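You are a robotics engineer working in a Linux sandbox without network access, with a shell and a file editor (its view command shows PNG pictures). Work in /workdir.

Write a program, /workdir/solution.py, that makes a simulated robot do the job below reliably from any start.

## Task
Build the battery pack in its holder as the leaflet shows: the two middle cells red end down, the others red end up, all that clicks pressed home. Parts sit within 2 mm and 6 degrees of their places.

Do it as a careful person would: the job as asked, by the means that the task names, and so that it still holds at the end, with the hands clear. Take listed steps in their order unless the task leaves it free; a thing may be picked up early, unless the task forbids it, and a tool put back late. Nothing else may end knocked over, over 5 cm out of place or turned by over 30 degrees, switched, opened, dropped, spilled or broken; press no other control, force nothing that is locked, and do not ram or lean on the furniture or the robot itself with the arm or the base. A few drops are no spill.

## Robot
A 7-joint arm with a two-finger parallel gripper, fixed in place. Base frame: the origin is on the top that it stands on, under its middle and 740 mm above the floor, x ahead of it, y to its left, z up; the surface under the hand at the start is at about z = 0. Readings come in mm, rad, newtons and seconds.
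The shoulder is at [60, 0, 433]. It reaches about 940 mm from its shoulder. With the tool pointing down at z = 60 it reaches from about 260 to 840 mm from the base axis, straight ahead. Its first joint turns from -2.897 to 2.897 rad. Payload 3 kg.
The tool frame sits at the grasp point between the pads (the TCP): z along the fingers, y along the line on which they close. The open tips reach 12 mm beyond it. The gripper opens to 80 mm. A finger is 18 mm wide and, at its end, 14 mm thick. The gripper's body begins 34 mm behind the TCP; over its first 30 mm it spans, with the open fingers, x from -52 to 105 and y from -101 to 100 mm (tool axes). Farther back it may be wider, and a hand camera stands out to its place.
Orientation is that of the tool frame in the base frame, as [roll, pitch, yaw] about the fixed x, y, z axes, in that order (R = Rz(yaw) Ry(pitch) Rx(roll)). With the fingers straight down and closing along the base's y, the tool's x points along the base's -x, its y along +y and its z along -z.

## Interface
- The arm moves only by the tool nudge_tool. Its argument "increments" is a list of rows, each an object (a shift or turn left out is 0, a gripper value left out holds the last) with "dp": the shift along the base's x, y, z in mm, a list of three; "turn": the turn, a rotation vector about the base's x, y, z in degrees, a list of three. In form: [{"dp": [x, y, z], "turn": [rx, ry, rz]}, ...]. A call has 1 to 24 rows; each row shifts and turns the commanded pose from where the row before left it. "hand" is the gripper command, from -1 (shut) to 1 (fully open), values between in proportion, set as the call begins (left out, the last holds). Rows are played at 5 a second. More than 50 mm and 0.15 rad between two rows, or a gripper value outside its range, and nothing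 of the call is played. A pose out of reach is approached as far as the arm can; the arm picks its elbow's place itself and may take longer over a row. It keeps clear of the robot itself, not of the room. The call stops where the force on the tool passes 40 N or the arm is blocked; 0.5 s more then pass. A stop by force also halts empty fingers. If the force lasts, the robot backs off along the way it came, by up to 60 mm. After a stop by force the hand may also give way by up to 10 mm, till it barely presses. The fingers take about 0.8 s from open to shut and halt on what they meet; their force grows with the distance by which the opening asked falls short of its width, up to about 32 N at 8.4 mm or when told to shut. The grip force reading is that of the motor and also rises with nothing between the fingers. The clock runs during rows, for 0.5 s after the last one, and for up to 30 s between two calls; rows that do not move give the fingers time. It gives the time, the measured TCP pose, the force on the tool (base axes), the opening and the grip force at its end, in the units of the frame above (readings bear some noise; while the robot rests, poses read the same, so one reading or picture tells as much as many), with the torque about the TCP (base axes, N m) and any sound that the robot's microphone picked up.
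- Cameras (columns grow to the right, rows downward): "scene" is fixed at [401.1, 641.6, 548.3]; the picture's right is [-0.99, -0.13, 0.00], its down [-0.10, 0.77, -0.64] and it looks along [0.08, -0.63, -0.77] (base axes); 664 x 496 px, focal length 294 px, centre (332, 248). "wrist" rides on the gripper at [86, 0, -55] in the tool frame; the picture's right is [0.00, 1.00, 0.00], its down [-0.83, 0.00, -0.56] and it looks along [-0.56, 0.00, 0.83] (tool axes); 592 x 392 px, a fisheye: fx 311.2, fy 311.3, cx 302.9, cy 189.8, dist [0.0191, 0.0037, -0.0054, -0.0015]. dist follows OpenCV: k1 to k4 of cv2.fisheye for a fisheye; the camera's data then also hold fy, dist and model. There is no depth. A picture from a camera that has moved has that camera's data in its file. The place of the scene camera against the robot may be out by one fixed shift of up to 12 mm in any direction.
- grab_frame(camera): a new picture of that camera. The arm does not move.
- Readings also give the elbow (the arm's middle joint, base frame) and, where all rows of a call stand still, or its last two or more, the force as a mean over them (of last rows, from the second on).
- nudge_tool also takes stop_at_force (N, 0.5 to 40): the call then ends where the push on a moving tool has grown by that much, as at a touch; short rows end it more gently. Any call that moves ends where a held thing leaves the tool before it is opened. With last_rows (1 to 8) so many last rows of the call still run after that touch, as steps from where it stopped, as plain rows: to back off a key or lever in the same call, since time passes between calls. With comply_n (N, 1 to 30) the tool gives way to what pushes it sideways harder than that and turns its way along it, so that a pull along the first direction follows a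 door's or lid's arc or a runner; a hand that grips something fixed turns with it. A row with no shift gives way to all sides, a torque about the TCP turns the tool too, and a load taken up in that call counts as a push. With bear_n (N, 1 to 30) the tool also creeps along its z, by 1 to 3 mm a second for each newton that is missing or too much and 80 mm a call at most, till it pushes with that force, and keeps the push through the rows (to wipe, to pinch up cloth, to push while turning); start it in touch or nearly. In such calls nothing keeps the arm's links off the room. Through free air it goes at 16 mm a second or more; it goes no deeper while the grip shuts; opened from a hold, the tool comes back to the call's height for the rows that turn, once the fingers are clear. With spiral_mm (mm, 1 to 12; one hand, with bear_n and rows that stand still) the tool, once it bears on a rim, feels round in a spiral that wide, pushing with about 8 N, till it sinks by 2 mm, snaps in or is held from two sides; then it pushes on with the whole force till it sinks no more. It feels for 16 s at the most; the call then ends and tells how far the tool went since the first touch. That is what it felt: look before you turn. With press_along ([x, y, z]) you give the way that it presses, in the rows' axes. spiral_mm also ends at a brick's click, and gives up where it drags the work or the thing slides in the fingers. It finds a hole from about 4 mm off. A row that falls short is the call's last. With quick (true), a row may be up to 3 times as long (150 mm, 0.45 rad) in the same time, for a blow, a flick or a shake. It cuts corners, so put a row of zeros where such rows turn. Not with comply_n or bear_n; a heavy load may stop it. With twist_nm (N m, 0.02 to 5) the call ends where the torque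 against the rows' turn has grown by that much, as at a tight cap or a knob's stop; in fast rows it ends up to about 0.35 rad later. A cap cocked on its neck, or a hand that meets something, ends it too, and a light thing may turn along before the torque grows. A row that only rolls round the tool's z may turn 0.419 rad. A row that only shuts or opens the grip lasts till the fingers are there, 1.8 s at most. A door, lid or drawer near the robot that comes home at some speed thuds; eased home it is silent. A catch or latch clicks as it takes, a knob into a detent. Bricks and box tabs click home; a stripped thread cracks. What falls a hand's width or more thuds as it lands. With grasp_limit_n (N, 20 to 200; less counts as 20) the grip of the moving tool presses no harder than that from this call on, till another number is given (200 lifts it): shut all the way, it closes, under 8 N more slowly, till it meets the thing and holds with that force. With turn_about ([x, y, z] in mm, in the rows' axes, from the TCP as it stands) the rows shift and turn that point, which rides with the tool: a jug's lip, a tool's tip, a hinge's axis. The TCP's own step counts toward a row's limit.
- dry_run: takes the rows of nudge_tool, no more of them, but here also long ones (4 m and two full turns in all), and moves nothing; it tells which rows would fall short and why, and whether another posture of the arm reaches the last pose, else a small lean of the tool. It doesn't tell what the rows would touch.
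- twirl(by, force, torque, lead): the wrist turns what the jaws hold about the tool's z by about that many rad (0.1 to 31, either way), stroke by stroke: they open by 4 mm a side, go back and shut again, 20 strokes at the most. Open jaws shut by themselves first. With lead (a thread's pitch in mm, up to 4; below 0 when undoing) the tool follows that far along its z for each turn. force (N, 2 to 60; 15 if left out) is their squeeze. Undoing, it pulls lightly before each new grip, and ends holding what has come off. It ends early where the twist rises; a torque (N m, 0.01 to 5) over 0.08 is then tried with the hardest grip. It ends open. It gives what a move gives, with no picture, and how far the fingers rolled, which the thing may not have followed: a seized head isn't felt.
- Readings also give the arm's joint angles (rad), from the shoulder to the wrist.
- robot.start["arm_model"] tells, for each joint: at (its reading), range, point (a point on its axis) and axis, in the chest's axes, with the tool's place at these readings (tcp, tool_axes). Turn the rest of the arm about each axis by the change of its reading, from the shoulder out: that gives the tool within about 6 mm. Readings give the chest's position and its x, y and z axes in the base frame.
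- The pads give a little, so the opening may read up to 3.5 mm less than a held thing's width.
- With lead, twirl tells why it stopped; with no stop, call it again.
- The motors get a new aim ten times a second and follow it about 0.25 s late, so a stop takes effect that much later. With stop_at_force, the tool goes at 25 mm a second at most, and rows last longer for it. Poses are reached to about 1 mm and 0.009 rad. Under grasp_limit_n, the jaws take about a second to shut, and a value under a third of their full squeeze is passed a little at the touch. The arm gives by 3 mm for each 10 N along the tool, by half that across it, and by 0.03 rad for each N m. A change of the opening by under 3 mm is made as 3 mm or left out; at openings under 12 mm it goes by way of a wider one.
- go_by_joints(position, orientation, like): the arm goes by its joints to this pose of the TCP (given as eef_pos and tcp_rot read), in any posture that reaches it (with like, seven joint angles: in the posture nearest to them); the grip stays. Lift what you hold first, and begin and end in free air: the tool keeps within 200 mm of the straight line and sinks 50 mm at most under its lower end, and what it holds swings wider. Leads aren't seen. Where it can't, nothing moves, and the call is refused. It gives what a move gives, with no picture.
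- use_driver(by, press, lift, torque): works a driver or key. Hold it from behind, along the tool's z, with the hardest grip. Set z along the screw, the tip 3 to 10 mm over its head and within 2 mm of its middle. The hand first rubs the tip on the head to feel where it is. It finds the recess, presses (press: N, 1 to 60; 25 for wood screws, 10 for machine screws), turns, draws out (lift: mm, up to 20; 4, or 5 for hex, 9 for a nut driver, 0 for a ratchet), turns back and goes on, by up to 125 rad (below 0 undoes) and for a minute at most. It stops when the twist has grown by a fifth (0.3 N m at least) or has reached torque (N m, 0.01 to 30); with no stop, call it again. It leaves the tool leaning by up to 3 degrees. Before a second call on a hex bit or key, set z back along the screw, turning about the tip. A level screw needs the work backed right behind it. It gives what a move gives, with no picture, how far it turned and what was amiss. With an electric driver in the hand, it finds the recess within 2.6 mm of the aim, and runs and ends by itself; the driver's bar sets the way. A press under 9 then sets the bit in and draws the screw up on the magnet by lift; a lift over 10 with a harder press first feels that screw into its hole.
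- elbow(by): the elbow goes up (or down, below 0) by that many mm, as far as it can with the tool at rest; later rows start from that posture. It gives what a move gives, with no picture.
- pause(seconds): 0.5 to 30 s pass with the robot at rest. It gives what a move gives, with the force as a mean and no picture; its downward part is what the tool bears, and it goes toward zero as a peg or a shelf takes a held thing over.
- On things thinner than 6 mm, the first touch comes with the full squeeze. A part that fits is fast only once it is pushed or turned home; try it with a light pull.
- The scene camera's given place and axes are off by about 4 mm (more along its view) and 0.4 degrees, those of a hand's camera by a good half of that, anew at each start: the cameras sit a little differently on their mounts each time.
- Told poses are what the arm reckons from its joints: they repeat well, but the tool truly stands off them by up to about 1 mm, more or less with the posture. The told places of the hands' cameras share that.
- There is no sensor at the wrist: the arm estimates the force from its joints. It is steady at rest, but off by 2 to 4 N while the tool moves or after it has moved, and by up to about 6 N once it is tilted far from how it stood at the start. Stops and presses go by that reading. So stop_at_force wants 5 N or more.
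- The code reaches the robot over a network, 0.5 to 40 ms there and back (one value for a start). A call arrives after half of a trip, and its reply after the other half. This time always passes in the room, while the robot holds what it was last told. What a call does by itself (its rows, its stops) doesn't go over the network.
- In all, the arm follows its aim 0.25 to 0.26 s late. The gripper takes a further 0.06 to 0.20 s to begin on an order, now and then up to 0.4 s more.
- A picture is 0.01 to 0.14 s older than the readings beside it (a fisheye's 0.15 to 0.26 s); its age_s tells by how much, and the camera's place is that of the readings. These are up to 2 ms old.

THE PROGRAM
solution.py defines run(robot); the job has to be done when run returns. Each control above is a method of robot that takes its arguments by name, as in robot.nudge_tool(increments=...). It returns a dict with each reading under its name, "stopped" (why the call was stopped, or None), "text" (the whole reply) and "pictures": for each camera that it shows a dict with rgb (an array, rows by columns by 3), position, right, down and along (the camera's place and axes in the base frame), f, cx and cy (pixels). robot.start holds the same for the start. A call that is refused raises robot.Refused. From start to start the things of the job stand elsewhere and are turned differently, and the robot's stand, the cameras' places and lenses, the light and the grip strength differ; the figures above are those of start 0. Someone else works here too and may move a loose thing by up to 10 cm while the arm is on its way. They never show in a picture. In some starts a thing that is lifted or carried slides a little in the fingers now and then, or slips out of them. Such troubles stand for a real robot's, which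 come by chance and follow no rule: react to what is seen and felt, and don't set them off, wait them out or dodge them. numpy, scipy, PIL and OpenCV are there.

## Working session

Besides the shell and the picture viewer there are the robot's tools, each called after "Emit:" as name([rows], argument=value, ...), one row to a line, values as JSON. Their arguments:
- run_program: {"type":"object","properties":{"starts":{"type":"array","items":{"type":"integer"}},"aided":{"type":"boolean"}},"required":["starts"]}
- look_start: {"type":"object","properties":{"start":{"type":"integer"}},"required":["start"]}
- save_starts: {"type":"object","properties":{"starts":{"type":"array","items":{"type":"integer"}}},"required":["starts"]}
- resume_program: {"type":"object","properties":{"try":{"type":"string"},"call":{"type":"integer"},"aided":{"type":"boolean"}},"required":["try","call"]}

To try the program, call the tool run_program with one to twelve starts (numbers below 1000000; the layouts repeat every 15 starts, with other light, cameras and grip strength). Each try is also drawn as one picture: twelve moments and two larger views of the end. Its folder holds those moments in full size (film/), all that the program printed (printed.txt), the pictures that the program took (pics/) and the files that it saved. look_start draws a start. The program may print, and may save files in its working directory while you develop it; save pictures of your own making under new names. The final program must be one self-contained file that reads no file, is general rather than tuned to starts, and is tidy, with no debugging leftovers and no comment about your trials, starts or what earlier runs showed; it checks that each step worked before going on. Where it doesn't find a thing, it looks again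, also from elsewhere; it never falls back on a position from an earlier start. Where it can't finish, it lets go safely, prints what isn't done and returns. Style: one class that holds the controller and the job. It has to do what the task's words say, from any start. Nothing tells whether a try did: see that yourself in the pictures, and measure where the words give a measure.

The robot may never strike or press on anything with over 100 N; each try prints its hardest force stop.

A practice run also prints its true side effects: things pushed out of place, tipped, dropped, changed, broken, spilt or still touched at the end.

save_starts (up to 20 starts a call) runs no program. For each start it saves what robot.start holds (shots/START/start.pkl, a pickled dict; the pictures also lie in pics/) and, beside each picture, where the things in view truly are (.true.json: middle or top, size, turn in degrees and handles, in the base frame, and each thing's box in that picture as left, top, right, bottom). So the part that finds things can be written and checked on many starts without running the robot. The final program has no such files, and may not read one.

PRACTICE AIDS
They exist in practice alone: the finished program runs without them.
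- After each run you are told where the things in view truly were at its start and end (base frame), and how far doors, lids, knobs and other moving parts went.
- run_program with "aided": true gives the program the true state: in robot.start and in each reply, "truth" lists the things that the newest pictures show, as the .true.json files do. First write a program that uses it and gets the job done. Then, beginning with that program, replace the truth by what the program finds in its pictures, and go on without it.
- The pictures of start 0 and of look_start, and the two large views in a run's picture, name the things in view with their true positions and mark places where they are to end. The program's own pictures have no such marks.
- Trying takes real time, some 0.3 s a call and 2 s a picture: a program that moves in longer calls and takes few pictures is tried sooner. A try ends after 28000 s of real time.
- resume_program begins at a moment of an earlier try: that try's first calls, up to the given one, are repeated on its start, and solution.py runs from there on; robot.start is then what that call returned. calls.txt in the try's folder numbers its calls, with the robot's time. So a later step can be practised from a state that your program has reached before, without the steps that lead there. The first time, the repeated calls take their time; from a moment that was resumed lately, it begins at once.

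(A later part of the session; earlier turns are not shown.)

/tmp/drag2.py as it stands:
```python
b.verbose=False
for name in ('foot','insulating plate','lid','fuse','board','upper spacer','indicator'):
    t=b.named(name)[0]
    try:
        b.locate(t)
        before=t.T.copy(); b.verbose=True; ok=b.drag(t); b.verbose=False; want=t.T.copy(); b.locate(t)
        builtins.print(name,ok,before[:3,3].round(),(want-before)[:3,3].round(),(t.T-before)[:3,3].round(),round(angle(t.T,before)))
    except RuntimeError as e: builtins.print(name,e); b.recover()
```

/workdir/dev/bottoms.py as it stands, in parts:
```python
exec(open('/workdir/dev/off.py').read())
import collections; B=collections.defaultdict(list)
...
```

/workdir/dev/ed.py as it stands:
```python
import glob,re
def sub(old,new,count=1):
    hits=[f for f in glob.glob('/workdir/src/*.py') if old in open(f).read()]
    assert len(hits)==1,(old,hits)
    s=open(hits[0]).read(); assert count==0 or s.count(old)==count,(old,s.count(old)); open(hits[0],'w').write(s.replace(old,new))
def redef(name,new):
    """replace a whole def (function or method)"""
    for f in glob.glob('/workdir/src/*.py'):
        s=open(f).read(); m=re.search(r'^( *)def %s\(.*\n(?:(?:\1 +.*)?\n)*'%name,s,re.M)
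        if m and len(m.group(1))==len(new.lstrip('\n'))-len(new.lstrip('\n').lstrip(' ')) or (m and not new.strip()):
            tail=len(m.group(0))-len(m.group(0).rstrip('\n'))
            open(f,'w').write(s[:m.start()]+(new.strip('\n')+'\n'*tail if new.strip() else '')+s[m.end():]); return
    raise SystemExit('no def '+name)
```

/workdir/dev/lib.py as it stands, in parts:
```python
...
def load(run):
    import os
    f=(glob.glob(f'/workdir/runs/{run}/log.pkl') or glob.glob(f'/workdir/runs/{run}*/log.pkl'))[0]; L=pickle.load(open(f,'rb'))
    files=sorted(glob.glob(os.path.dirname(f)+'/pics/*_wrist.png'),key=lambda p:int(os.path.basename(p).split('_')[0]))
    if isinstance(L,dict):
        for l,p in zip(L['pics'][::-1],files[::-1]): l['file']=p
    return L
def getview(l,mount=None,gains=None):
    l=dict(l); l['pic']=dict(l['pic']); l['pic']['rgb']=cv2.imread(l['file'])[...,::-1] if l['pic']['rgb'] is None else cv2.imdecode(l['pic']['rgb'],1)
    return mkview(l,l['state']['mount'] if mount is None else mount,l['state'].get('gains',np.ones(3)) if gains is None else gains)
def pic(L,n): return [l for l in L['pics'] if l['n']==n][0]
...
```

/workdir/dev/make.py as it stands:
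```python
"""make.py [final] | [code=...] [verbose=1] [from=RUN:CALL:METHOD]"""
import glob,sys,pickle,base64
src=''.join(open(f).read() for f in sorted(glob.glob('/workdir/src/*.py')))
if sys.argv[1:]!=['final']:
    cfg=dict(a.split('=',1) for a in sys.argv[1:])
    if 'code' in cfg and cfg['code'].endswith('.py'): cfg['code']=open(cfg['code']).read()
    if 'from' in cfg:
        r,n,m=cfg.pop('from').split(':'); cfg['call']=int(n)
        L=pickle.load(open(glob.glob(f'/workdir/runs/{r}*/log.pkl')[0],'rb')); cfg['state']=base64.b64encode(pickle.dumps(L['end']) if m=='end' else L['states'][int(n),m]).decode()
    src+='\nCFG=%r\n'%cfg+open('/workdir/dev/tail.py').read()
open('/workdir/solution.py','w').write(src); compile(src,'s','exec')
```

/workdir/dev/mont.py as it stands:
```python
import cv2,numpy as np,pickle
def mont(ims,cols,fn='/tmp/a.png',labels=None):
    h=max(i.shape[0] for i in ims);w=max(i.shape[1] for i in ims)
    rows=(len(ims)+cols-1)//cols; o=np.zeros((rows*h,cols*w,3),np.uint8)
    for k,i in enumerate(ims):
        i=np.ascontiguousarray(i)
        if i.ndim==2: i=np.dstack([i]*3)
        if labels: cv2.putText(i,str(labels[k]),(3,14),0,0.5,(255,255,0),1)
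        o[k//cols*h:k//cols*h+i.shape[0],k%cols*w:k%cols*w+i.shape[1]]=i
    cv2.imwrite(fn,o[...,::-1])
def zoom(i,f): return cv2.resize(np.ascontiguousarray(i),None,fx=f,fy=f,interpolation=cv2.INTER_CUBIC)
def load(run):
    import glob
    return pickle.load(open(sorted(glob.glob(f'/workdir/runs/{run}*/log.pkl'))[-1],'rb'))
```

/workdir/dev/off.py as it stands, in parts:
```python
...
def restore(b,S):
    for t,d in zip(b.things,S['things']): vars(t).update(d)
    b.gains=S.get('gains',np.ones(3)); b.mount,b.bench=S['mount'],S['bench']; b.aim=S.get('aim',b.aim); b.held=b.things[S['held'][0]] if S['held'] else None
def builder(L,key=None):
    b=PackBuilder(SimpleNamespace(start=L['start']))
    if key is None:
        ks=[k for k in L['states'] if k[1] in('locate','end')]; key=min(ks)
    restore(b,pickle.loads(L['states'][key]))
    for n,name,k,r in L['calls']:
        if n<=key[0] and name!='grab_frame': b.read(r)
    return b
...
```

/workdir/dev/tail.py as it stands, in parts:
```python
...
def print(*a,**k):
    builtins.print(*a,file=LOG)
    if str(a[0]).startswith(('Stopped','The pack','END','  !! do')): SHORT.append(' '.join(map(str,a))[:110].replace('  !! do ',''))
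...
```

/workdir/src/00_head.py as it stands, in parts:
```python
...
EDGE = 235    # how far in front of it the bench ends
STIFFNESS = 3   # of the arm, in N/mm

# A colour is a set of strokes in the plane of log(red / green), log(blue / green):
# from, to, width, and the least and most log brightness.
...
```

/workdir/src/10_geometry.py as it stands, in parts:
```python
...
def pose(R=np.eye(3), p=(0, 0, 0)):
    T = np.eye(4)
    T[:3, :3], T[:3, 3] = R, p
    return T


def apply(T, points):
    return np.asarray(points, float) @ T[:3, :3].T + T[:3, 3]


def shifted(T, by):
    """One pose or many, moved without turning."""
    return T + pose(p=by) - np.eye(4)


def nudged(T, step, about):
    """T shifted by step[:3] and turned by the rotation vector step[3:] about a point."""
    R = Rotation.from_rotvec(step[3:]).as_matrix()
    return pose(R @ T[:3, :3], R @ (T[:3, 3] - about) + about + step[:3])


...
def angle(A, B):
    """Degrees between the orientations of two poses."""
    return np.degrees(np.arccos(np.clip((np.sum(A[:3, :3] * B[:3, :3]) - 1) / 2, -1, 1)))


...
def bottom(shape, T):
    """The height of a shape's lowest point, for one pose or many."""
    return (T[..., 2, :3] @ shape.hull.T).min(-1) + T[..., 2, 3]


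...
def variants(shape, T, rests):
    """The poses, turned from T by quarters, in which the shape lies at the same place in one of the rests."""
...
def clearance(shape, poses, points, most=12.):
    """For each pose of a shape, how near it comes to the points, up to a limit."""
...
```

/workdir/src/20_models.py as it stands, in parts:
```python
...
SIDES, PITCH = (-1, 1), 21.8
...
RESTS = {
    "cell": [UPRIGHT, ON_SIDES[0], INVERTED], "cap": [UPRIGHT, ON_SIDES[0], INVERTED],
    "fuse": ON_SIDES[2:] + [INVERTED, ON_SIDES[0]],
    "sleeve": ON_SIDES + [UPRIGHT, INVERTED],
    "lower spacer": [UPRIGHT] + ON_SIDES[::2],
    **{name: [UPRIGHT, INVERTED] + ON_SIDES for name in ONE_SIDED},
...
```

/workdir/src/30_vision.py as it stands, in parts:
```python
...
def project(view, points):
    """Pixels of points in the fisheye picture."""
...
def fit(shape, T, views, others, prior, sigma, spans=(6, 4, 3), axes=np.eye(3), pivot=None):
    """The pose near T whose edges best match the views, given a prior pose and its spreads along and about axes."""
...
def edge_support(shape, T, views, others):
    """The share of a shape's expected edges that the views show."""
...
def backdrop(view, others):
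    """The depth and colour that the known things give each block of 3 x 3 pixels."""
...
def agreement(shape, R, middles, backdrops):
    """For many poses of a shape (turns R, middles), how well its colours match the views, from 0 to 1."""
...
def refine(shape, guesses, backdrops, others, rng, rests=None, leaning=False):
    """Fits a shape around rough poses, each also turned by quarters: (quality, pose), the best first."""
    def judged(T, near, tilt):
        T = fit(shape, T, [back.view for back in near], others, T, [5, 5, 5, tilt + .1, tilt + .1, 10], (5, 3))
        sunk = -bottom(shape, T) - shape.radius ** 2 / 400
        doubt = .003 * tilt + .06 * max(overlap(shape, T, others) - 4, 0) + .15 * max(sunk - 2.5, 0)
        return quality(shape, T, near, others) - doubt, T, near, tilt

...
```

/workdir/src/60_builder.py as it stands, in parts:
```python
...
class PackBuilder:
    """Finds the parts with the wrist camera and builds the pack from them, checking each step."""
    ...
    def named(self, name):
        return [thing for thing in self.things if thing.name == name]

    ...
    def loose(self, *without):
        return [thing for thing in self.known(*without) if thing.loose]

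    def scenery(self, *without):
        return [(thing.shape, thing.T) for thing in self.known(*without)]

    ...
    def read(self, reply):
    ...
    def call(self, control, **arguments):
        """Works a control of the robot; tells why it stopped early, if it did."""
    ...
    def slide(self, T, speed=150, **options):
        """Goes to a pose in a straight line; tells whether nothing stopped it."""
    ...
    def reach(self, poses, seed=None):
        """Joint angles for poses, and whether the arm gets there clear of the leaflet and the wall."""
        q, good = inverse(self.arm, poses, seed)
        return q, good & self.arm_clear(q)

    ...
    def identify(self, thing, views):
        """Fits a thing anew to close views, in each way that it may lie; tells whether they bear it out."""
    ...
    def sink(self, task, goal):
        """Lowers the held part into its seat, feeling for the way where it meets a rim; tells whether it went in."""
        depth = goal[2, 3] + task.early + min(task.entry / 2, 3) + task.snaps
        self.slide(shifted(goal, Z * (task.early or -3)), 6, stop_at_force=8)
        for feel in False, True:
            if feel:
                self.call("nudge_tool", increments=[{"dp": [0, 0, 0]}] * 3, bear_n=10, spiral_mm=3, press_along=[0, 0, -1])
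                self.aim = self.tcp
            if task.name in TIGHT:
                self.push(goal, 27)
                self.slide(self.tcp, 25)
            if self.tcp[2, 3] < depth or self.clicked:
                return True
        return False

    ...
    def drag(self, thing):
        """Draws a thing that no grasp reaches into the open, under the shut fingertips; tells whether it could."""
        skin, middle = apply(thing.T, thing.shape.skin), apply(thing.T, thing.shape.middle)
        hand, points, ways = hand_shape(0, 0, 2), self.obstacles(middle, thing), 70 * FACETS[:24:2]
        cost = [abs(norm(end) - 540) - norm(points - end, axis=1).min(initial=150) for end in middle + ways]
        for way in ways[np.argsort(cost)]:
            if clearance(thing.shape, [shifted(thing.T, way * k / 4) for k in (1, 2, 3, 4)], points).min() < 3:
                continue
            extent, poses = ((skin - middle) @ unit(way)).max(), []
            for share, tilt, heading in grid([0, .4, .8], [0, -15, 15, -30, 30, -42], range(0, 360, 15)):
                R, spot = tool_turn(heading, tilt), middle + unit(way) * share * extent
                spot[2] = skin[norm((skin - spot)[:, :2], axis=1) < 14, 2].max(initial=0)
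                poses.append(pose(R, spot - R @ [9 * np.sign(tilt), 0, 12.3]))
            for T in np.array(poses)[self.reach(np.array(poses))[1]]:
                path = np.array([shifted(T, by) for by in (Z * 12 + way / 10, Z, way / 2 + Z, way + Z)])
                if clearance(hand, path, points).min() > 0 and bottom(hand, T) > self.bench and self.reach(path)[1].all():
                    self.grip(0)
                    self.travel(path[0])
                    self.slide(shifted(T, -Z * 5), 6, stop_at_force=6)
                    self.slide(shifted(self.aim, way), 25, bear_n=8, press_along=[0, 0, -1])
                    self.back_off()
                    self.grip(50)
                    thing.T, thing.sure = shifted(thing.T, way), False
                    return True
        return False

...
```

View /workdir/runs/047_start28/film.png

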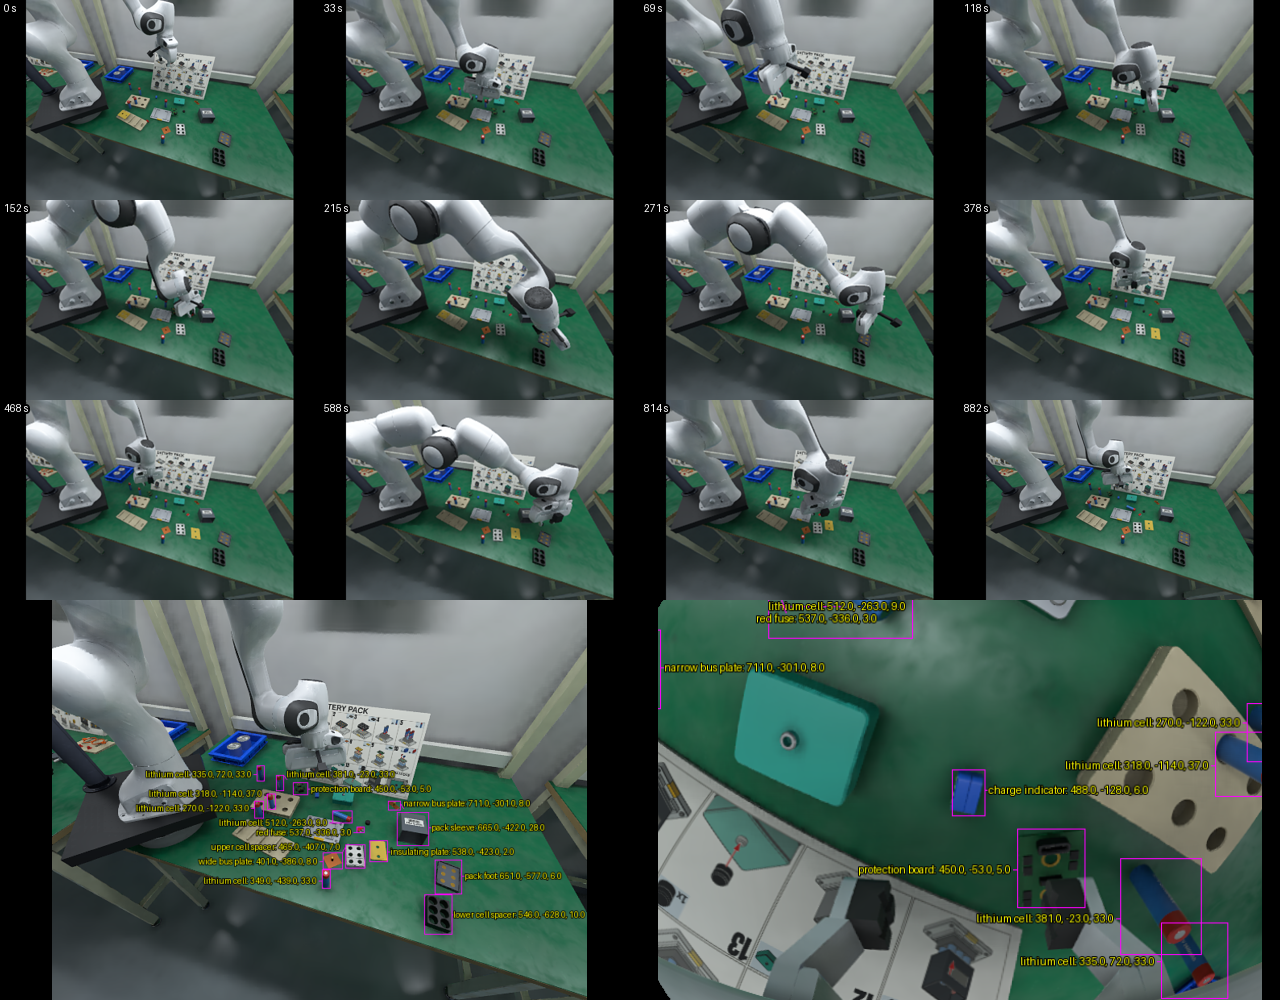

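```bash
cd /workdir && python - <<'E'
exec(open('/workdir/dev/ed.py').read())
sub('''                path = np.array([shifted(T, by) for by in (Z * 12 + way / 10, Z, way / 2 + Z, way + Z)])
                if clearance(hand, path, points).min() > 0 and bottom(hand, T) > self.bench and self.reach(path)[1].all():
''','''                sunk = min(self.bench + 1 - bottom(hand, T), 0)   # where the fingertips get to if they slide off
                path = np.array([shifted(T, way * k + Z * z) for k, z in ((.1, 12), (0, 1), (.5, sunk), (1, sunk), (1, 1))])
                if clearance(hand, path, points).min() > 0 and bottom(hand, T) > self.bench and self.reach(path)[1].all():
''')
sub('''                    self.slide(shifted(self.aim, way), 25, bear_n=8, press_along=[0, 0, -1])
''','''                    self.call("nudge_tool", increments=[{"dp": [0, 0, 0]}] * 10, **BEARING)
                    self.slide(shifted(self.aim, way), 25, **BEARING)
''')
sub('''bear_n=10, spiral_mm=3, press_along=[0, 0, -1])''','''spiral_mm=3, **BEARING)''')
sub('''STIFFNESS = 3   # of the arm, in N/mm
''','''STIFFNESS = 3   # of the arm, in N/mm
BEARING = {"bear_n": 10, "press_along": [0, 0, -1]}   # a light, steady push downwards
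''')
E
python dev/make.py code=/tmp/drag2.py cap=500 from=046_start28:361:end
```

```text
(no output)
```

Emit:
resume_program(try="046_start28", call=361, aided=true)

```text
start 28: the program ran to its end; ended at 857 s after 165 calls; force stops 1, the hardest at 40 N; side effects: none; picture: runs/048_start28/film.png
truly, at the start (base frame, mm): pack foot middle [651.0, -582.0, 6.0], turned -151.0 degrees; lower cell spacer middle [546.0, -628.0, 10.0], turned -138.0 degrees; lithium cell middle [270.0, -122.0, 33.0], turned 81.0 degrees; lithium cell middle [335.0, 72.0, 33.0], turned 30.0 degrees; lithium cell middle [318.0, -114.0, 37.0], turned -79.0 degrees; lithium cell middle [381.0, -23.0, 33.0], turned -35.0 degrees; lithium cell middle [349.0, -439.0, 33.0], turned -127.0 degrees; lithium cell middle [491.0, -228.0, 33.0], turned -3.0 degrees; upper cell spacer middle [474.0, -424.0, 7.0], turned -122.0 degrees; wide bus plate middle [401.0, -386.0, 8.0], turned -95.0 degrees; narrow bus plate middle [711.0, -301.0, 8.0], turned 4.0 degrees; insulating plate middle [216.0, -172.0, 18.0], turned -58.0 degrees; protection board middle [517.0, -298.0, 10.0], turned 67.0 degrees; red fuse middle [333.0, -284.0, 6.0], turned 5.0 degrees; charge indicator middle [475.0, -117.0, 7.0], turned 147.0 degrees; pack sleeve middle [659.0, -429.0, 28.0], turned 152.0 degrees
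truly, at the end (base frame, mm): pack foot middle [635.0, -537.0, 6.0], turned -134.0 degrees; lower cell spacer middle [546.0, -628.0, 10.0], turned -138.0 degrees; lithium cell middle [270.0, -122.0, 33.0], turned 81.0 degrees; lithium cell middle [335.0, 72.0, 33.0], turned 30.0 degrees; lithium cell middle [318.0, -114.0, 37.0], turned -79.0 degrees; lithium cell middle [381.0, -23.0, 33.0], turned -35.0 degrees; lithium cell middle [349.0, -439.0, 33.0], turned -127.0 degrees; lithium cell middle [491.0, -228.0, 33.0], turned -3.0 degrees; upper cell spacer middle [472.0, -397.0, 7.0], turned -123.0 degrees; wide bus plate middle [401.0, -386.0, 8.0], turned -95.0 degrees; narrow bus plate middle [711.0, -301.0, 8.0], turned 4.0 degrees; insulating plate middle [537.0, -421.0, 2.0], turned -128.0 degrees; protection board middle [450.0, -53.0, 5.0], turned 79.0 degrees; red fuse middle [536.0, -335.0, 3.0], turned 101.0 degrees; charge indicator middle [488.0, -126.0, 6.0], turned -31.0 degrees; pack sleeve middle [659.0, -429.0, 28.0], turned 151.0 degrees
foot True [ 650. -580.    0.] [-35.  61.   0.] [-15.  43.  11.] 180
insulating plate True [ 536. -482.    0.] [ 0. 70.  0.] [ 1. 61.  0.] 0
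lid True [ 593. -244.    0.] [-35.  61.   0.] [-29.  52.  -0.] 180
fuse True [ 584. -370.    3.] [-61.  35.   0.] [-45.  26.   0.] 0
board False [450. -53.   0.] [0. 0. 0.] [-0. -0. -0.] 0
upper spacer True [ 440. -445.   -0.] [35. 61.  0.] [32. 48. -0.] 1
indicator True [ 482. -120.    6.] [  0. -70.   0.] [ 0. -3.  0.] 180
END MB 169 calls 526 real 218 wait 167 sim 857
```

```bash
cd /workdir && grep -n "bear_n\|locate@3[789]\|locate@40\|search" runs/048_start28/log.txt | cut -c1-200 | head -30; python - <<'E'
import pickle
L=pickle.load(open('/workdir/runs/048_start28/log.pkl','rb'))
for n,name,k,r in L['calls']:
    s=r.get('stopped') or ''
    if s and 'as was asked' not in s: print(n,name,s[:300],r['ft_force'])
print([p['n'] for p in L['pics']][:12])
E
```

```text
7:      379 nudge_tool {'bear_n': 10, 'press_along': [0, 0, -1]} [ 640.7 -560.2   25. ] F [ 1.3 -1.4 10. ] w 0.0  
8:      380 nudge_tool {'bear_n': 10, 'press_along': [0, 0, -1]} [ 605.2 -502.    21.9] F [ 1.8 -4.4  7.1] w 0.0  
11:  locate@382 foot c=[ 635.7 -536.7    5.6] up=[-0. -0. -1.] yaw -134.2 truth d=[ 0.7  0.3 -0.4] yaw -134.0 tilt 0 [5s]
12:  locate@389 insulating plate c=[ 536.2 -482.4    1.7] up=[0. 0. 1.] yaw -127.8 truth d=[ 0.2  0.6 -0.3] yaw -128.0 tilt 0 
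17:      400 nudge_tool {'bear_n': 10, 'press_along': [0, 0, -1]} [ 536.3 -480.6   15.5] F [-5.   3.1 11.1] w 0.0  
18:      401 nudge_tool {'bear_n': 10, 'press_along': [0, 0, -1]} [ 537.2 -414.    15.3] F [-1.4 -8.4 10. ] w 0.0  
21:  locate@403 insulating plate c=[ 537.2 -421.5    1.7] up=[-0.  0.  1.] yaw -128.3 truth d=[ 0.2 -0.5 -0.3] yaw -128.0 tilt 0 
22:  locate@409 lid c=[ 593.1 -243.7   15. ] up=[-0.  0.  1.] yaw -40.6 
27:      420 nudge_tool {'bear_n': 10, 'press_along': [0, 0, -1]} [ 591.4 -242.2   43.5] F [-4.7  1.2 10.1] w 0.0  
28:      421 nudge_tool {'bear_n': 10, 'press_along': [0, 0, -1]} [ 559.2 -183.7   43.4] F [ 2.9 -6.2  9.7] w 0.0  
37:      440 nudge_tool {'bear_n': 10, 'press_along': [0, 0, -1]} [ 580.7 -360.1   17.4] F [-4.9  3.7 10.1] w 0.0  
38:      441 nudge_tool {'bear_n': 10, 'press_along': [0, 0, -1]} [ 524.7 -328.1   17.2] F [ 6.  -3.9 10.5] w 0.0  
49:      474 nudge_tool {'bear_n': 10, 'press_along': [0, 0, -1]} [ 441.3 -442.3   25.8] F [-2.4  2.2  9.7] w 0.0  
50:      475 nudge_tool {'bear_n': 10, 'press_along': [0, 0, -1]} [ 476.7 -385.1   23.5] F [-4.1 -5.7  7.6] w 0.0  
60:      499 nudge_tool {'bear_n': 10, 'press_along': [0, 0, -1]} [ 488.7 -127.9   27.2] F [-2.8 -0.6  6.7] w 0.0  
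61:      500 nudge_tool {'bear_n': 10, 'press_along': [0, 0, -1]} [ 488.7 -138.5   27. ] F [-1.5 -1.1 -0.7] w 0.0 stopped in row 4: the force on the tool  
64:  search@511 indicator c=[ 488.1 -125.6    5.9] up=[-1. -0. -0.] yaw -12.8 truth d=[ 0.1  0.4 -0.1] yaw -31.0 tilt 90 
500 nudge_tool stopped in row 4: the force on the tool passed its limit at 40 N (the readings are from after the stop); the commanded pose is now the measured one [-1.5, -1.1, -0.7]
[368, 373, 386, 389, 392, 395, 406, 409, 412, 415, 426, 429]
```

```bash
cd /workdir && cat dev/pic.py; sed -n 120,300p src/30_vision.py
```

```text
"""pic.py RUN n[r] ... [box=x0,y0,x1,y1] [k=3] [cols=2]   (r = raw)"""
exec(open('/workdir/dev/lib.py').read())
L=load(sys.argv[1]); o=dict(a.split('=') for a in sys.argv[2:] if '=' in a); ims=[]
for a in sys.argv[2:]:
    if '=' in a: continue
    l=pic(L,int(a.rstrip('r'))); v=getview(l)
    im=crop(v,[] if a[-1]=='r' else things_of(l['state']),eval(o.get('box','190,130,420,350')),float(o.get('k',3)),float(o.get('g',.6)))
    cv2.putText(im,a,(3,14),0,.5,(255,255,255),1,cv2.LINE_AA); ims.append(im)
if ims: save(ims,cols=int(o.get('cols',min(2,len(ims)))))
else: print([l['n'] for l in L['pics']])
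    tint = lookup(view.tint, line)
    first, second = (LIKENESS[tint, c[:, None]] for c in e.colour)
    change = (first[:, :-8] - first[:, 8:] + second[:, 8:] - second[:, :-8]) / (e.colour >= 0).sum(0)[:, None]
    e.strength *= np.where(e.plain[:, None], 1, np.clip(.55 + change, .15, 1))
    peak = np.zeros(e.slope.shape, bool)
    peak[:, 1:-1] = (e.slope[:, 1:-1] >= e.slope[:, :-2]) & (e.slope[:, 1:-1] > e.slope[:, 2:])
    e.strength *= peak & lookup(view.clear, line[:, 4:-4])
    before, after = np.roll(e.slope, 1, 1), np.roll(e.slope, -1, 1)
    e.place = e.offsets + .25 * np.clip((after - before) / (2 * e.slope - before - after + 1e-6), -1, 1)
    e.gain = np.stack([((project(view, e.where + .1 * a) - e.pixel) * e.normal).sum(1) * 10 for a in (X, Y, Z)], 1)
    return e


def match_edges(e, expected, spread):
    """For each model edge, the offset of the likeliest picture edge and the weight to give it."""
    liking = e.strength * np.exp(-.5 * ((e.place - expected[:, None]) / spread) ** 2)
    rows, best = np.arange(len(liking)), liking.argmax(1)
    return e.place[rows, best], liking[rows, best] * e.strength[rows, best] * np.where(e.plain, .2, 1)


def search_edges(terms, weight, wanted, span):
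    """The step that lays most model edges on picture edges, by a shrinking random search within the prior."""
    rng, spread, best = np.random.default_rng(0), np.linalg.cholesky(inv(weight)), np.array([wanted, 0 * wanted])
    for shrink in np.geomspace(1.3, .1, 6):
        steps = np.vstack([best, best[np.arange(600) % len(best)] + rng.normal(size=(600, len(wanted))) @ spread.T * shrink])
        score = -.5 * ((steps - wanted) @ weight * (steps - wanted)).sum(1)
        for e, J in terms:
            soft = grey_dilation(e.strength, structure=-np.linspace(-.8, .8, 2 * int(2 + span * shrink / 3) + 1)[None] ** 2)
            columns = np.clip((steps @ J.T + span) * 2 + .5, 0, 4 * span).astype(int)
            score += soft[np.arange(len(J)), columns] @ np.where(e.plain, .4, 1) * min(1, 200 / len(J))
        best = steps[np.argsort(-score)[:int(4 + 20 * shrink)]]
    return best[0]


def solve_edges(terms, weight, wanted, span):
    """Least squares over (edges, Jacobian) terms and a prior, while the matches are narrowed down."""
    x = search_edges(terms, weight, wanted, span) if span > 6 else np.zeros(len(weight))
    for spread in np.geomspace(np.clip(span / 2, 1, 3), np.clip(span / 6, .7, 1.5), 5):
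        H, b = weight, weight @ wanted
        for e, J in terms:
            offset, w = match_edges(e, J @ x, spread)
            w = w * 2 / spread ** 2 * min(1, 150 / len(w))
            H, b = H + J.T @ (J * w[:, None]), b + J.T @ (w * offset)
        x = np.linalg.solve(H, b)
    return x


def fit(shape, T, views, others, prior, sigma, spans=(6, 4, 3), axes=np.eye(3), pivot=None):
    """The pose near T whose edges best match the views, given a prior pose and its spreads along and about axes."""
    scaled = np.kron(np.eye(2), axes) / np.r_[sigma[:3], np.radians(sigma[3:])]
    pivot = shape.middle if pivot is None else pivot
    for span in spans:
        about = apply(T, pivot)
        edges = [find_edges(shape, T, view, others, span) for view in views]
        terms = [(e, np.hstack([e.gain, np.cross(e.where - about, e.gain)])) for e in edges if e]
        wanted = np.r_[apply(prior, pivot) - about, rotvec(prior[:3, :3] @ T[:3, :3].T)]
        T = nudged(T, solve_edges(terms, scaled @ scaled.T, wanted, span), about)
    return T


def edge_support(shape, T, views, others):
    """The share of a shape's expected edges that the views show."""
    found, expected = 0, 3
    for e in filter(None, (find_edges(shape, T, view, others, 2) for view in views)):
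        weight = np.where(e.plain, .2, 1)
        found += weight @ np.minimum(e.strength * np.exp(-.5 * e.place ** 2) / .5, 1).max(1)
        expected += weight.sum()
    return found / expected


def backdrop(view, others):
    """The depth and colour that the known things give each block of 3 x 3 pixels."""
    pixels = grid(np.arange(1, view.rgb.shape[0] + 1, 3), np.arange(1, view.rgb.shape[1] + 1, 3))[:, ::-1]
    depth, colour = np.full(len(pixels), 1e4), np.full(len(pixels), -1)
    for shape, T in others + [view.hand]:
        key = id(shape), T.tobytes(), view.T.tobytes()
        if key not in view.layers:
            if view.layers.get("for") is not view.T:
                view.layers = {"for": view.T, "rays": rays_of(view, pixels)}
            casts = [cast(shape, T, view.T[:3, 3], rays) for rays in np.array_split(view.layers["rays"], 8)]
            reach, slab, _ = map(np.concatenate, zip(*casts))
            hit = np.flatnonzero(np.isfinite(reach))
            view.layers[key] = hit, reach[hit], shape.colour[slab[hit]]
        hit, reach, paint = view.layers[key]
        nearer = reach < depth[hit]
        depth[hit[nearer]], colour[hit[nearer]] = reach[nearer], paint[nearer]
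    rows = len(range(1, view.rgb.shape[0] + 1, 3))
    depth, colour = (a.reshape(rows, -1).repeat(3, 0).repeat(3, 1)[:view.rgb.shape[0], :view.rgb.shape[1]]
                     for a in (depth.astype("f"), colour))
    return SimpleNamespace(view=view, depth=np.where(view.clear, cv2.erode(depth, np.ones((3, 3))), 0), colour=colour,
                           explained=cv2.dilate(LIKENESS[view.tint, colour], np.ones((3, 3))))


def template(shape, direction):
    """Sample points of a shape seen from a direction: a group for each colour and one just outside it."""
    if direction not in shape.templates:
        way, halo, n = unit(np.array(direction, float)), 3 + .08 * shape.radius, 64
        across = unit(np.cross(way, [.6, .8, .01]))
        eye, ticks = shape.middle + 400 * way, np.linspace(-1, 1, n) * (shape.radius + halo)
        rays = unit(shape.middle + grid(ticks, ticks) @ [across, np.cross(way, across)] - eye)
        depth, slab, _ = cast(shape, np.eye(4), eye, rays)
        gap, nearest = distance_transform_edt(np.isinf(depth).reshape(n, n), ticks[1] - ticks[0], return_indices=True)
        gap, nearest = gap.ravel(), (nearest[0] * n + nearest[1]).ravel()
        points, colour = eye + rays * depth[nearest, None], shape.colour[slab[nearest]]
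        groups = [np.flatnonzero((gap == 0) & (colour == c)) for c in np.unique(shape.colour)]
        weight = np.sqrt([len(g) * (len(g) > 3) for g in groups]) + 1e-6
        groups.append(np.flatnonzero((gap > .3 * halo) & (gap < halo)))
        picks = np.array([g[(np.arange(40) * .618 % 1 * len(g)).astype(int)] if len(g) else np.zeros(40, int)
                          for g in groups])
        shape.templates[direction] = (np.nan_to_num(points[picks]).astype("f"), colour[picks],
                                      np.r_[.6 * weight / weight.sum(), .4])
    return shape.templates[direction]


def agreement(shape, R, middles, backdrops):
    """For many poses of a shape (turns R, middles), how well its colours match the views, from 0 to 1."""
    total, count = np.zeros(len(R)), np.full(len(R), 1e-3)
    for back in backdrops:
        view = back.view
        to_eye = view.T[:3, 3] - middles
        rows = np.flatnonzero((abs(project(view, middles) - view.c) < view.c + 15).all(1))
        if not len(rows):
            continue
        directions, which = np.unique(np.rint(3 * unit(np.einsum("hij,hi->hj", R[rows], to_eye[rows]))).astype(int),
                                      axis=0, return_inverse=True)
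        points, colour, weight = (np.array(a)[which] for a in zip(*(template(shape, tuple(d)) for d in directions)))
        points = ((points - shape.middle.astype("f")) @ R[rows, None].transpose(0, 1, 3, 2).astype("f")
                  + middles[rows, None, None].astype("f"))
        pixel = project(view, points)
        at = lookup(np.arange(view.tint.size, dtype=np.int32).reshape(view.tint.shape), pixel)
        seen = (back.depth.take(at) > norm(points - view.T[:3, 3].astype("f"), axis=-1) - 8).astype("f")
        like = LIKENESS[view.tint.take(at), colour]
        taken = back.colour.take(at) == colour
        like[:, -1] = 1 - like[:, -1]
        seen[:, -1] *= ~taken[:, -1]
        like[:, :-1] *= 1 - .4 * taken[:, :-1]
        share = ((like * seen).sum(2) + .5) / (seen.sum(2) + 1)
        shown = (np.average(seen.mean(2)[:, :-1], 1, weight[:, :-1])) ** 2
        closeness, weight = (300 / norm(to_eye[rows], axis=1)) ** 2, weight * (seen.mean(2) + .1) ** .5
        total[rows] += closeness * shown * np.exp((weight * np.log(share)).sum(1) / weight.sum(1))
        count[rows] += closeness * (shown + .03)
    return total / count


def anneal(shape, T, backdrops, spread, rng):
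    """The best colour match that a shrinking random search finds around T, and its score."""
    R, middles = T[None, :3, :3], apply(T, shape.middle)[None]
    for shrink in np.geomspace(1, .15, 7):
        parent = np.arange(160) % len(R)
        step = rng.normal(size=(160, 6)) * spread * shrink * (np.arange(160) >= len(R))[:, None]
        R, middles = Rotation.from_rotvec(np.radians(step[:, 3:])).as_matrix() @ R[parent], middles[parent] + step[:, :3]
        score = agreement(shape, R, middles, backdrops)
        best = np.argsort(-score)[:10]
        R, middles = R[best], middles[best]
    return pose(R[0], middles[0] - R[0] @ shape.middle), score.max()


def candidates(shape, rests, places, backdrops, count):
    """The likeliest distinct poses of a shape that lies, in one of its rests, at or just over one of the places."""
    marked = np.zeros(len(places))
    middles = places + Z * (4 - bottom(shape, pose(rests[0], -rests[0] @ shape.middle)))
    for back in backdrops:
        own = LIKENESS[:, np.unique(shape.colour)].max(1) * (1 - LIKENESS[:, 0])
        size = int(shape.radius * .5) + 3
        density = cv2.blur(own[back.view.tint] * (1 - back.explained) * back.view.clear, (size, size))
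        marked += lookup(density * back.view.clear, project(back.view, middles)) > .17
    yaws = np.arange(0, 360, 24)
    turns = np.array([turn(Z, yaw) @ R for R in rests for yaw in (yaws[:1] if is_round(shape, R) else yaws)])
    heights = -(np.einsum("hj,pj->hp", turns[:, 2], shape.skin - shape.middle)).min(1)
    place, which, lift = grid(np.flatnonzero(marked >= min(2, len(backdrops))), range(len(turns)), (0, 12)).astype(int).T
    R, middles = turns[which], places[place] + np.outer(heights[which] + lift, Z)
    score = np.concatenate([agreement(shape, R[i:i + 3000], middles[i:i + 3000], backdrops)
                            for i in range(0, len(R), 3000)] + [[]])
    found = []
    while len(found) < count and score.max(initial=0) > .3:
        k = score.argmax()
        found.append(pose(R[k], middles[k] - R[k] @ shape.middle))
        score[norm(middles - middles[k], axis=1) < max(.9 * np.sort(shape.high - shape.low)[1], 14)] = 0
    return found
```

```bash
cd /workdir && timeout 100 python dev/pic.py 048_start28 386r 389r 368r 373r box=200,110,400,290 k=3 g=.8; sed -n 330,393p src/30_vision.py; sed -n 1,60p src/30_vision.py
```

```text
        sigma = np.r_[[2.5] * 3, [.004] * 3, 10, 10, 1, .002, .002, 1, [.5] * slack.size]
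        wanted = np.r_[-mount[:3, 3], -rotvec(mount[:3, :3]), 0, 0, -T[2, 3], np.cross(T[:3, 2], Z), -slack.ravel()]
        x = solve_edges(terms, np.diag(sigma ** -2), wanted, span)
        mount = mount @ pose(Rotation.from_rotvec(x[3:6]).as_matrix(), x[:3])
        T, slack = nudged(T, x[6:12], T[:3, 3]), slack + x[12:].reshape(-1, 3)
    for view in views:
        view.T = view.told @ mount
    return mount, T


def quality(shape, T, backdrops, others):
    """How well both the colours and the edges bear a pose out, from 0 to 1."""
    colours = agreement(shape, T[None, :3, :3], apply(T, shape.middle)[None], backdrops)[0]
    return colours * edge_support(shape, T, [back.view for back in backdrops], others)


def facing(mark, T, view):
    """How squarely a view faces a mark."""
    return unit(apply(inv(T), view.T[:3, 3]) - mark.rows.mean((0, 1))) @ mark.faces


def contrast(mark, T, views):
    """How strongly the views show a pattern at the place of a mark; below 0 where they show a plain face."""
    total = 0
    for view in views:
        profile = np.log(np.median(lookup(view.rgb, project(view, apply(T, mark.rows))).mean(2), 1) + 5)
        total += (np.sqrt(np.mean((profile[2:] - profile[:-2]) ** 2)) - .075) * (facing(mark, T, view) > .3)
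    return total


def nearest_views(backdrops, point, count):
    """Those that show a point best."""
    def cost(back):
        reach = norm(point - back.view.T[:3, 3])
        pixel = project(back.view, point)
        return reach + .3 * norm(pixel - back.view.c) + 1e4 * (lookup(back.depth, pixel) < reach - 40)
    return [back for back in sorted(backdrops, key=cost)[:count] if cost(back) < 1e4]


def refine(shape, guesses, backdrops, others, rng, rests=None, leaning=False):
    """Fits a shape around rough poses, each also turned by quarters: (quality, pose), the best first."""
    def judged(T, near, tilt):
        T = fit(shape, T, [back.view for back in near], others, T, [5, 5, 5, tilt + .1, tilt + .1, 10], (5, 3))
        sunk = -bottom(shape, T) - shape.radius ** 2 / 400
        doubt = .003 * tilt + .06 * max(overlap(shape, T, others) - 4, 0) + .15 * max(sunk - 2.5, 0)
        return quality(shape, T, near, others) - doubt, T, near, tilt

    rough, results, reach = [], [], 2 + shape.radius / 10
    for T in guesses:
        near, flat = nearest_views(backdrops, apply(T, shape.middle), 3), level(shape, T)
        for start, tilt in [(flat, 0), (T, 12)][:1 + leaning]:
            if len(guesses) == 1:
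                results.append(judged(start, near, tilt))
            for P in variants(shape, start, [flat] + (rests or [])):
                spread = [reach, reach, 4, tilt, tilt, 0 if is_round(shape, P) else 12]
                rough.append((*anneal(shape, P, near, spread, rng), near, tilt))
    rough.sort(key=lambda r: -r[1])
    results += [judged(T, near, tilt) for T, score, near, tilt in rough[:20 if rests else 12] if score > .75 * rough[0][1]]
    results += [judged(shifted(T, -Z * bottom(shape, T)), near, tilt)
                for _, T, near, tilt in results if not tilt and not -3 < bottom(shape, T) < 5]
    if results and shape.radius > 35:   # rows of bores also match one pitch further on
        _, T, near, tilt = max(results, key=lambda result: result[0])
        results += [judged(T @ pose(p=X * PITCH * side), near, tilt) for side in SIDES]
    return sorted((result[:2] for result in results), key=lambda result: -result[0])


# ---------------------------------------------------------------- vision

def hue_table():
    """For every tint, how well it passes for each colour; the last column is for 'unknown'."""
    tints = (grid(range(80), range(64), range(16)) + .5) * [.04, .04, .2] + [-1.7, -1.6, 2.4]
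    table = np.zeros((len(tints), len(HUES) + 1), "f")
    for k, strokes in enumerate(HUES.values()):
        for a, b, c, d, width, dark, bright in strokes:
            offset, line = tints[:, :2] - [a, b], np.array([c - a, d - b])
            off = norm(offset - np.clip(offset @ line / (line @ line), 0, 1)[:, None] * line, axis=1) / width
            beyond = np.maximum(np.maximum(dark - tints[:, 2], tints[:, 2] - bright) + .1, 0) / .2
            table[:, k] = np.maximum(table[:, k], 1 / (1 + off ** 4 + beyond ** 4))
    return table


LIKENESS = hue_table()


def make_view(picture, mount, gains, hand):
    """A wrist picture, with the corrections of the camera's mount and colours, and the hand as it stood."""
    told = hand[1] @ pose(np.c_[Y, np.cross(SIGHT, Y), SIGHT], CAMERA)
    clear = np.pad(np.ones(np.subtract(picture["rgb"].shape[:2], 6), bool), 3)
    view = SimpleNamespace(told=told, T=told @ mount, rgb=picture["rgb"], clear=clear, hand=hand, layers={},
                           f=np.array([picture["f"], picture["fy"]], "f"), dist=[float(k) for k in picture["dist"]],
                           c=np.array([picture["cx"], picture["cy"]], "f"))
    recolour(view, gains)
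    return view


def recolour(view, gains):
    """Scales a view's red, green and blue, and finds each pixel's tint."""
    view.rgb = (view.rgb * gains).astype("f")
    red, green, blue = cv2.split(np.log(cv2.GaussianBlur(view.rgb, (0, 0), .7) + 12))
    a, b, v = (np.clip(x, 0, n - 1).astype(np.int32) for x, n in (
        ((red - green + 1.7) / .04, 80), ((blue - green + 1.6) / .04, 64), (((red + green + blue) / 3 - 2.4) / .2, 16)))
    view.tint = (a * 64 + b) * 16 + v


def project(view, points):
    """Pixels of points in the fisheye picture."""
    d = (points - view.T[:3, 3].astype(points.dtype)) @ view.T[:3, :3].astype(points.dtype)
    r = np.hypot(d[..., 0], d[..., 1]) + 1e-6
    t = np.minimum(np.arctan2(r, d[..., 2]), 1.3)
    s, (a, b, c, e) = t * t, view.dist
    return d[..., :2] * (t * (1 + s * (a + s * (b + s * (c + s * e)))) / r)[..., None] * view.f + view.c


def rays_of(view, pixels):
    """Unit rays, in the base frame, through pixels."""
    m = (pixels - view.c) / view.f
    r, (a, b, c, e) = norm(m, axis=-1, keepdims=True) + 1e-9, view.dist
    t = r
    for _ in range(3):
        t = r / (1 + t ** 2 * (a + t ** 2 * (b + t ** 2 * (c + t ** 2 * e))))
    return np.concatenate([m / r * np.sin(t), np.cos(t)], -1) @ view.T[:3, :3].T


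def lookup(image, pixels):
```

View /tmp/a.png

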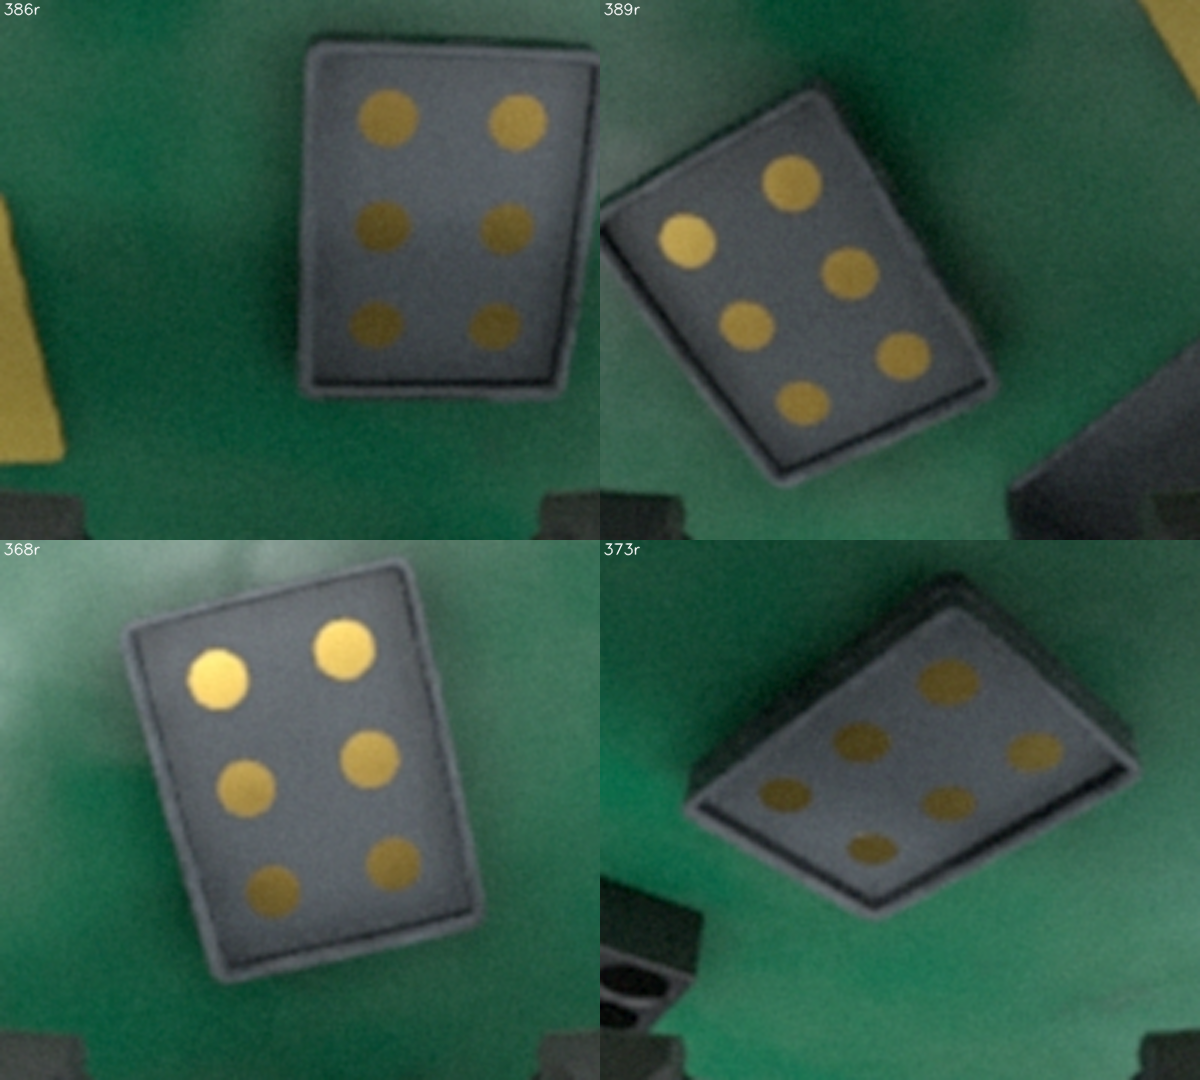

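```bash
cd /workdir && sed -n 30,60p dev/lib.py; cat > /tmp/c.py <<'E'
exec(open('/workdir/dev/off.py').read())
L=load('048_start28'); b=builder(L,(382,'locate')); t=b.named('foot')[0]
views=[getview(pic(L,n)) for n in (386,389)]; others=b.scenery(t); B=[backdrop(v,others) for v in views]
print(t.T[:3,3],t.sure)
for seed in range(3):
    res=refine(t.shape,[t.T],B,others,np.random.default_rng(seed),RESTS['foot'],True)
    print([(round(s,2),T[2,2].round(),apply(T,t.shape.middle)[:2].round()) for s,T in res[:5]])
best=res[0][1]
for P in variants(t.shape,best,RESTS['foot'][:2]):
    P=fit(t.shape,P,views,others,P,[5,5,5,.1,.1,10],(5,3)); print(P[2,2].round(),agreement(t.shape,P[None,:3,:3],apply(P,t.shape.middle)[None],B),edge_support(t.shape,P,views,others))
E
timeout 300 python /tmp/c.py
```

```text
    l=dict(l); l['pic']=dict(l['pic']); l['pic']['rgb']=cv2.imread(l['file'])[...,::-1] if l['pic']['rgb'] is None else cv2.imdecode(l['pic']['rgb'],1)
    return mkview(l,l['state']['mount'] if mount is None else mount,l['state'].get('gains',np.ones(3)) if gains is None else gains)
def pic(L,n): return [l for l in L['pics'] if l['n']==n][0]
def things_of(S): return [(SHAPES[t['name']],t['T']) for t in S['things'] if t['T'] is not None]
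def crop(view,things,box=(190,130,420,350),k=3,gamma=.6):
    x0,y0,x1,y1=box
    im=cv2.resize(view.rgb[y0:y1,x0:x1].astype('uint8'),None,fx=k,fy=k,interpolation=cv2.INTER_CUBIC); im=(255*(im/255.)**gamma).astype('uint8')
    for i,(sh,T) in enumerate(things):
        if sh.radius>130: continue
        e=model_edges(sh,T,view,things[:i]+things[i+1:])
        for p,pl in zip(e.pixel,e.plain): cv2.circle(im,tuple((((p-[x0,y0]+.5)*k-.5)*16).astype(int)),8,(255,255,0) if pl else (255,0,255),-1,cv2.LINE_AA,4)
    return im
def save(ims,path='/tmp/a.png',cols=2):
    ims=list(ims)+[ims[0]*0]*(-len(ims)%cols)
    cv2.imwrite(path,np.vstack([np.hstack(ims[i:i+cols]) for i in range(0,len(ims),cols)])[...,::-1])
[ 615.33 -519.35    0.03] False
[(np.float64(0.79), np.float64(1.0), array([ 636., -537.])), (np.float64(0.77), np.float64(1.0), array([ 636., -537.])), (np.float64(0.75), np.float64(1.0), array([ 636., -537.])), (np.float64(0.75), np.float64(1.0), array([ 636., -537.])), (np.float64(0.68), np.float64(-1.0), array([ 636., -537.]))]
[(np.float64(0.79), np.float64(1.0), array([ 636., -537.])), (np.float64(0.77), np.float64(1.0), array([ 636., -537.])), (np.float64(0.67), np.float64(-1.0), array([ 636., -537.])), (np.float64(0.66), np.float64(-1.0), array([ 636., -537.])), (np.float64(0.55), np.float64(-1.0), array([ 636., -537.]))]
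[(np.float64(0.67), np.float64(-1.0), array([ 636., -537.])), (np.float64(0.66), np.float64(-1.0), array([ 636., -537.])), (np.float64(0.59), np.float64(-1.0), array([ 635., -538.])), (np.float64(0.5), np.float64(-1.0), array([ 635., -537.])), (np.float64(0.33), np.float64(-1.0), array([ 651., -521.]))]
1.0 [0.89] 0.8917082763485635
1.0 [0.87] 0.8917082763485636
-1.0 [0.81] 0.8238518442175717
-1.0 [0.82] 0.8238518442175717
-1.0 [0.55] 0.1884452563076891
-1.0 [0.57] 0.1884452563076891
1.0 [0.34] 0.21217551223572442
1.0 [0.33] 0.21217551223572442
```

```bash
cd /workdir && python - <<'E'
exec(open('/workdir/dev/ed.py').read())
sub('''    if results and shape.radius > 35:   # rows of bores also match one pitch further on
        _, T, near, tilt = max(results, key=lambda result: result[0])
        results += [judged(T @ pose(p=X * PITCH * side), near, tilt) for side in SIDES]
''','''    if results:   # rows of bores also match one pitch further on, and an outline also when turned half round
        _, T, near, tilt = max(results, key=lambda result: result[0])
        twins = [T @ pose(p=X * PITCH * side) for side in SIDES if shape.radius > 35]
        twins += [P for P in variants(shape, T, rests or []) if angle(P, T) > 1 and abs(P.T @ T)[:3, :3].trace() > 2.9]
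        results += [judged(P, near, tilt) for P in twins]
''')
E
timeout 300 python /tmp/c.py | head -4 | sed 's/np.float64//g' | cut -c1-200
cat > dev/reid.py <<'E'
"""reid.py RUN..: identify again on the logged views of each locate after a loss, from rough guesses; compares with the logged result"""
exec(open('/workdir/dev/off.py').read())
for run in sys.argv[1:]:
    L=load(run); keys=sorted(L['states']); bad=0; n=0; rng=np.random.default_rng(1)
    for key in [k for k in keys if k[1]=='pick']:
        S=pickle.loads(L['states'][key]); b=PackBuilder(SimpleNamespace(start=L['start'])); restore(b,S)
        ps=[l for l in L['pics'] if l['n']<=key[0]][-2:]; views=[getview(l) for l in ps]
        c=[t for t in b.loose() if all(norm(project(v,apply(t.T,t.shape.middle))-v.c)<25 for v in views)]
        if len(c)!=1 or (c[0].name=='cell' and n%3): continue
        t=c[0]; T=t.T; n+=1; t.sure=False; t.T=nudged(T,np.r_[rng.normal(0,4,2),0,0,0,rng.normal(0,.1)],apply(T,t.shape.middle)); t0=time.time()
        ok=b.identify(t,views); d=norm(apply(t.T-T,t.shape.middle)); up=t.T[:3,2]@T[:3,2]; yaw=t.T[:3,0]@T[:3,0]
        if not ok or d>1.5 or (up<.99 and t.name!='lower spacer') or (yaw<.99 and t.name in('board','insulating plate','upper spacer','sleeve')): bad+=1; print(run,key,t.name,ok,round(d,1),round(up,2),round(yaw,2),flush=True)
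    print(run,n,'bad',bad,flush=True)
E
export OMP_NUM_THREADS=1 OPENBLAS_NUM_THREADS=1; (timeout 400 python dev/reid.py 041_start144 041_start146 041_start148 > /tmp/m1.txt 2>&1 &  timeout 400 python dev/reid.py 041_start150 041_start152 041_start153 > /tmp/m2.txt 2>&1; wait); cat /tmp/m1.txt /tmp/m2.txt | cut -c1-170
```

```text
[ 615.33 -519.35    0.03] False
[((0.79), (1.0), array([ 636., -537.])), ((0.77), (1.0), array([ 636., -537.])), ((0.77), (1.0), array([ 636., -537.])), ((0.75), (1.0), array([ 636., -537.])), ((0.75), (1.0), array([ 636., -537.]))]
[((0.79), (1.0), array([ 636., -537.])), ((0.77), (1.0), array([ 636., -537.])), ((0.77), (1.0), array([ 636., -537.])), ((0.67), (-1.0), array([ 636., -537.])), ((0.67), (-1.0), array([ 636., -537.])
[((0.79), (1.0), array([ 636., -537.])), ((0.77), (1.0), array([ 636., -537.])), ((0.67), (-1.0), array([ 636., -537.])), ((0.66), (-1.0), array([ 636., -537.])), ((0.66), (-1.0), array([ 636., -537.]
041_start144 21 bad 0
041_start146 19 bad 0
041_start148 17 bad 0
041_start150 18 bad 0
041_start152 (974, 'pick') sleeve True 1.1 0.0 0.0
041_start152 (1019, 'pick') sleeve True 1.6 1.0 -1.0
041_start152 23 bad 2
041_start153 (887, 'pick') sleeve True 0.3 1.0 -1.0
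041_start153 (963, 'pick') sleeve True 0.5 1.0 -1.0
041_start153 17 bad 2
```

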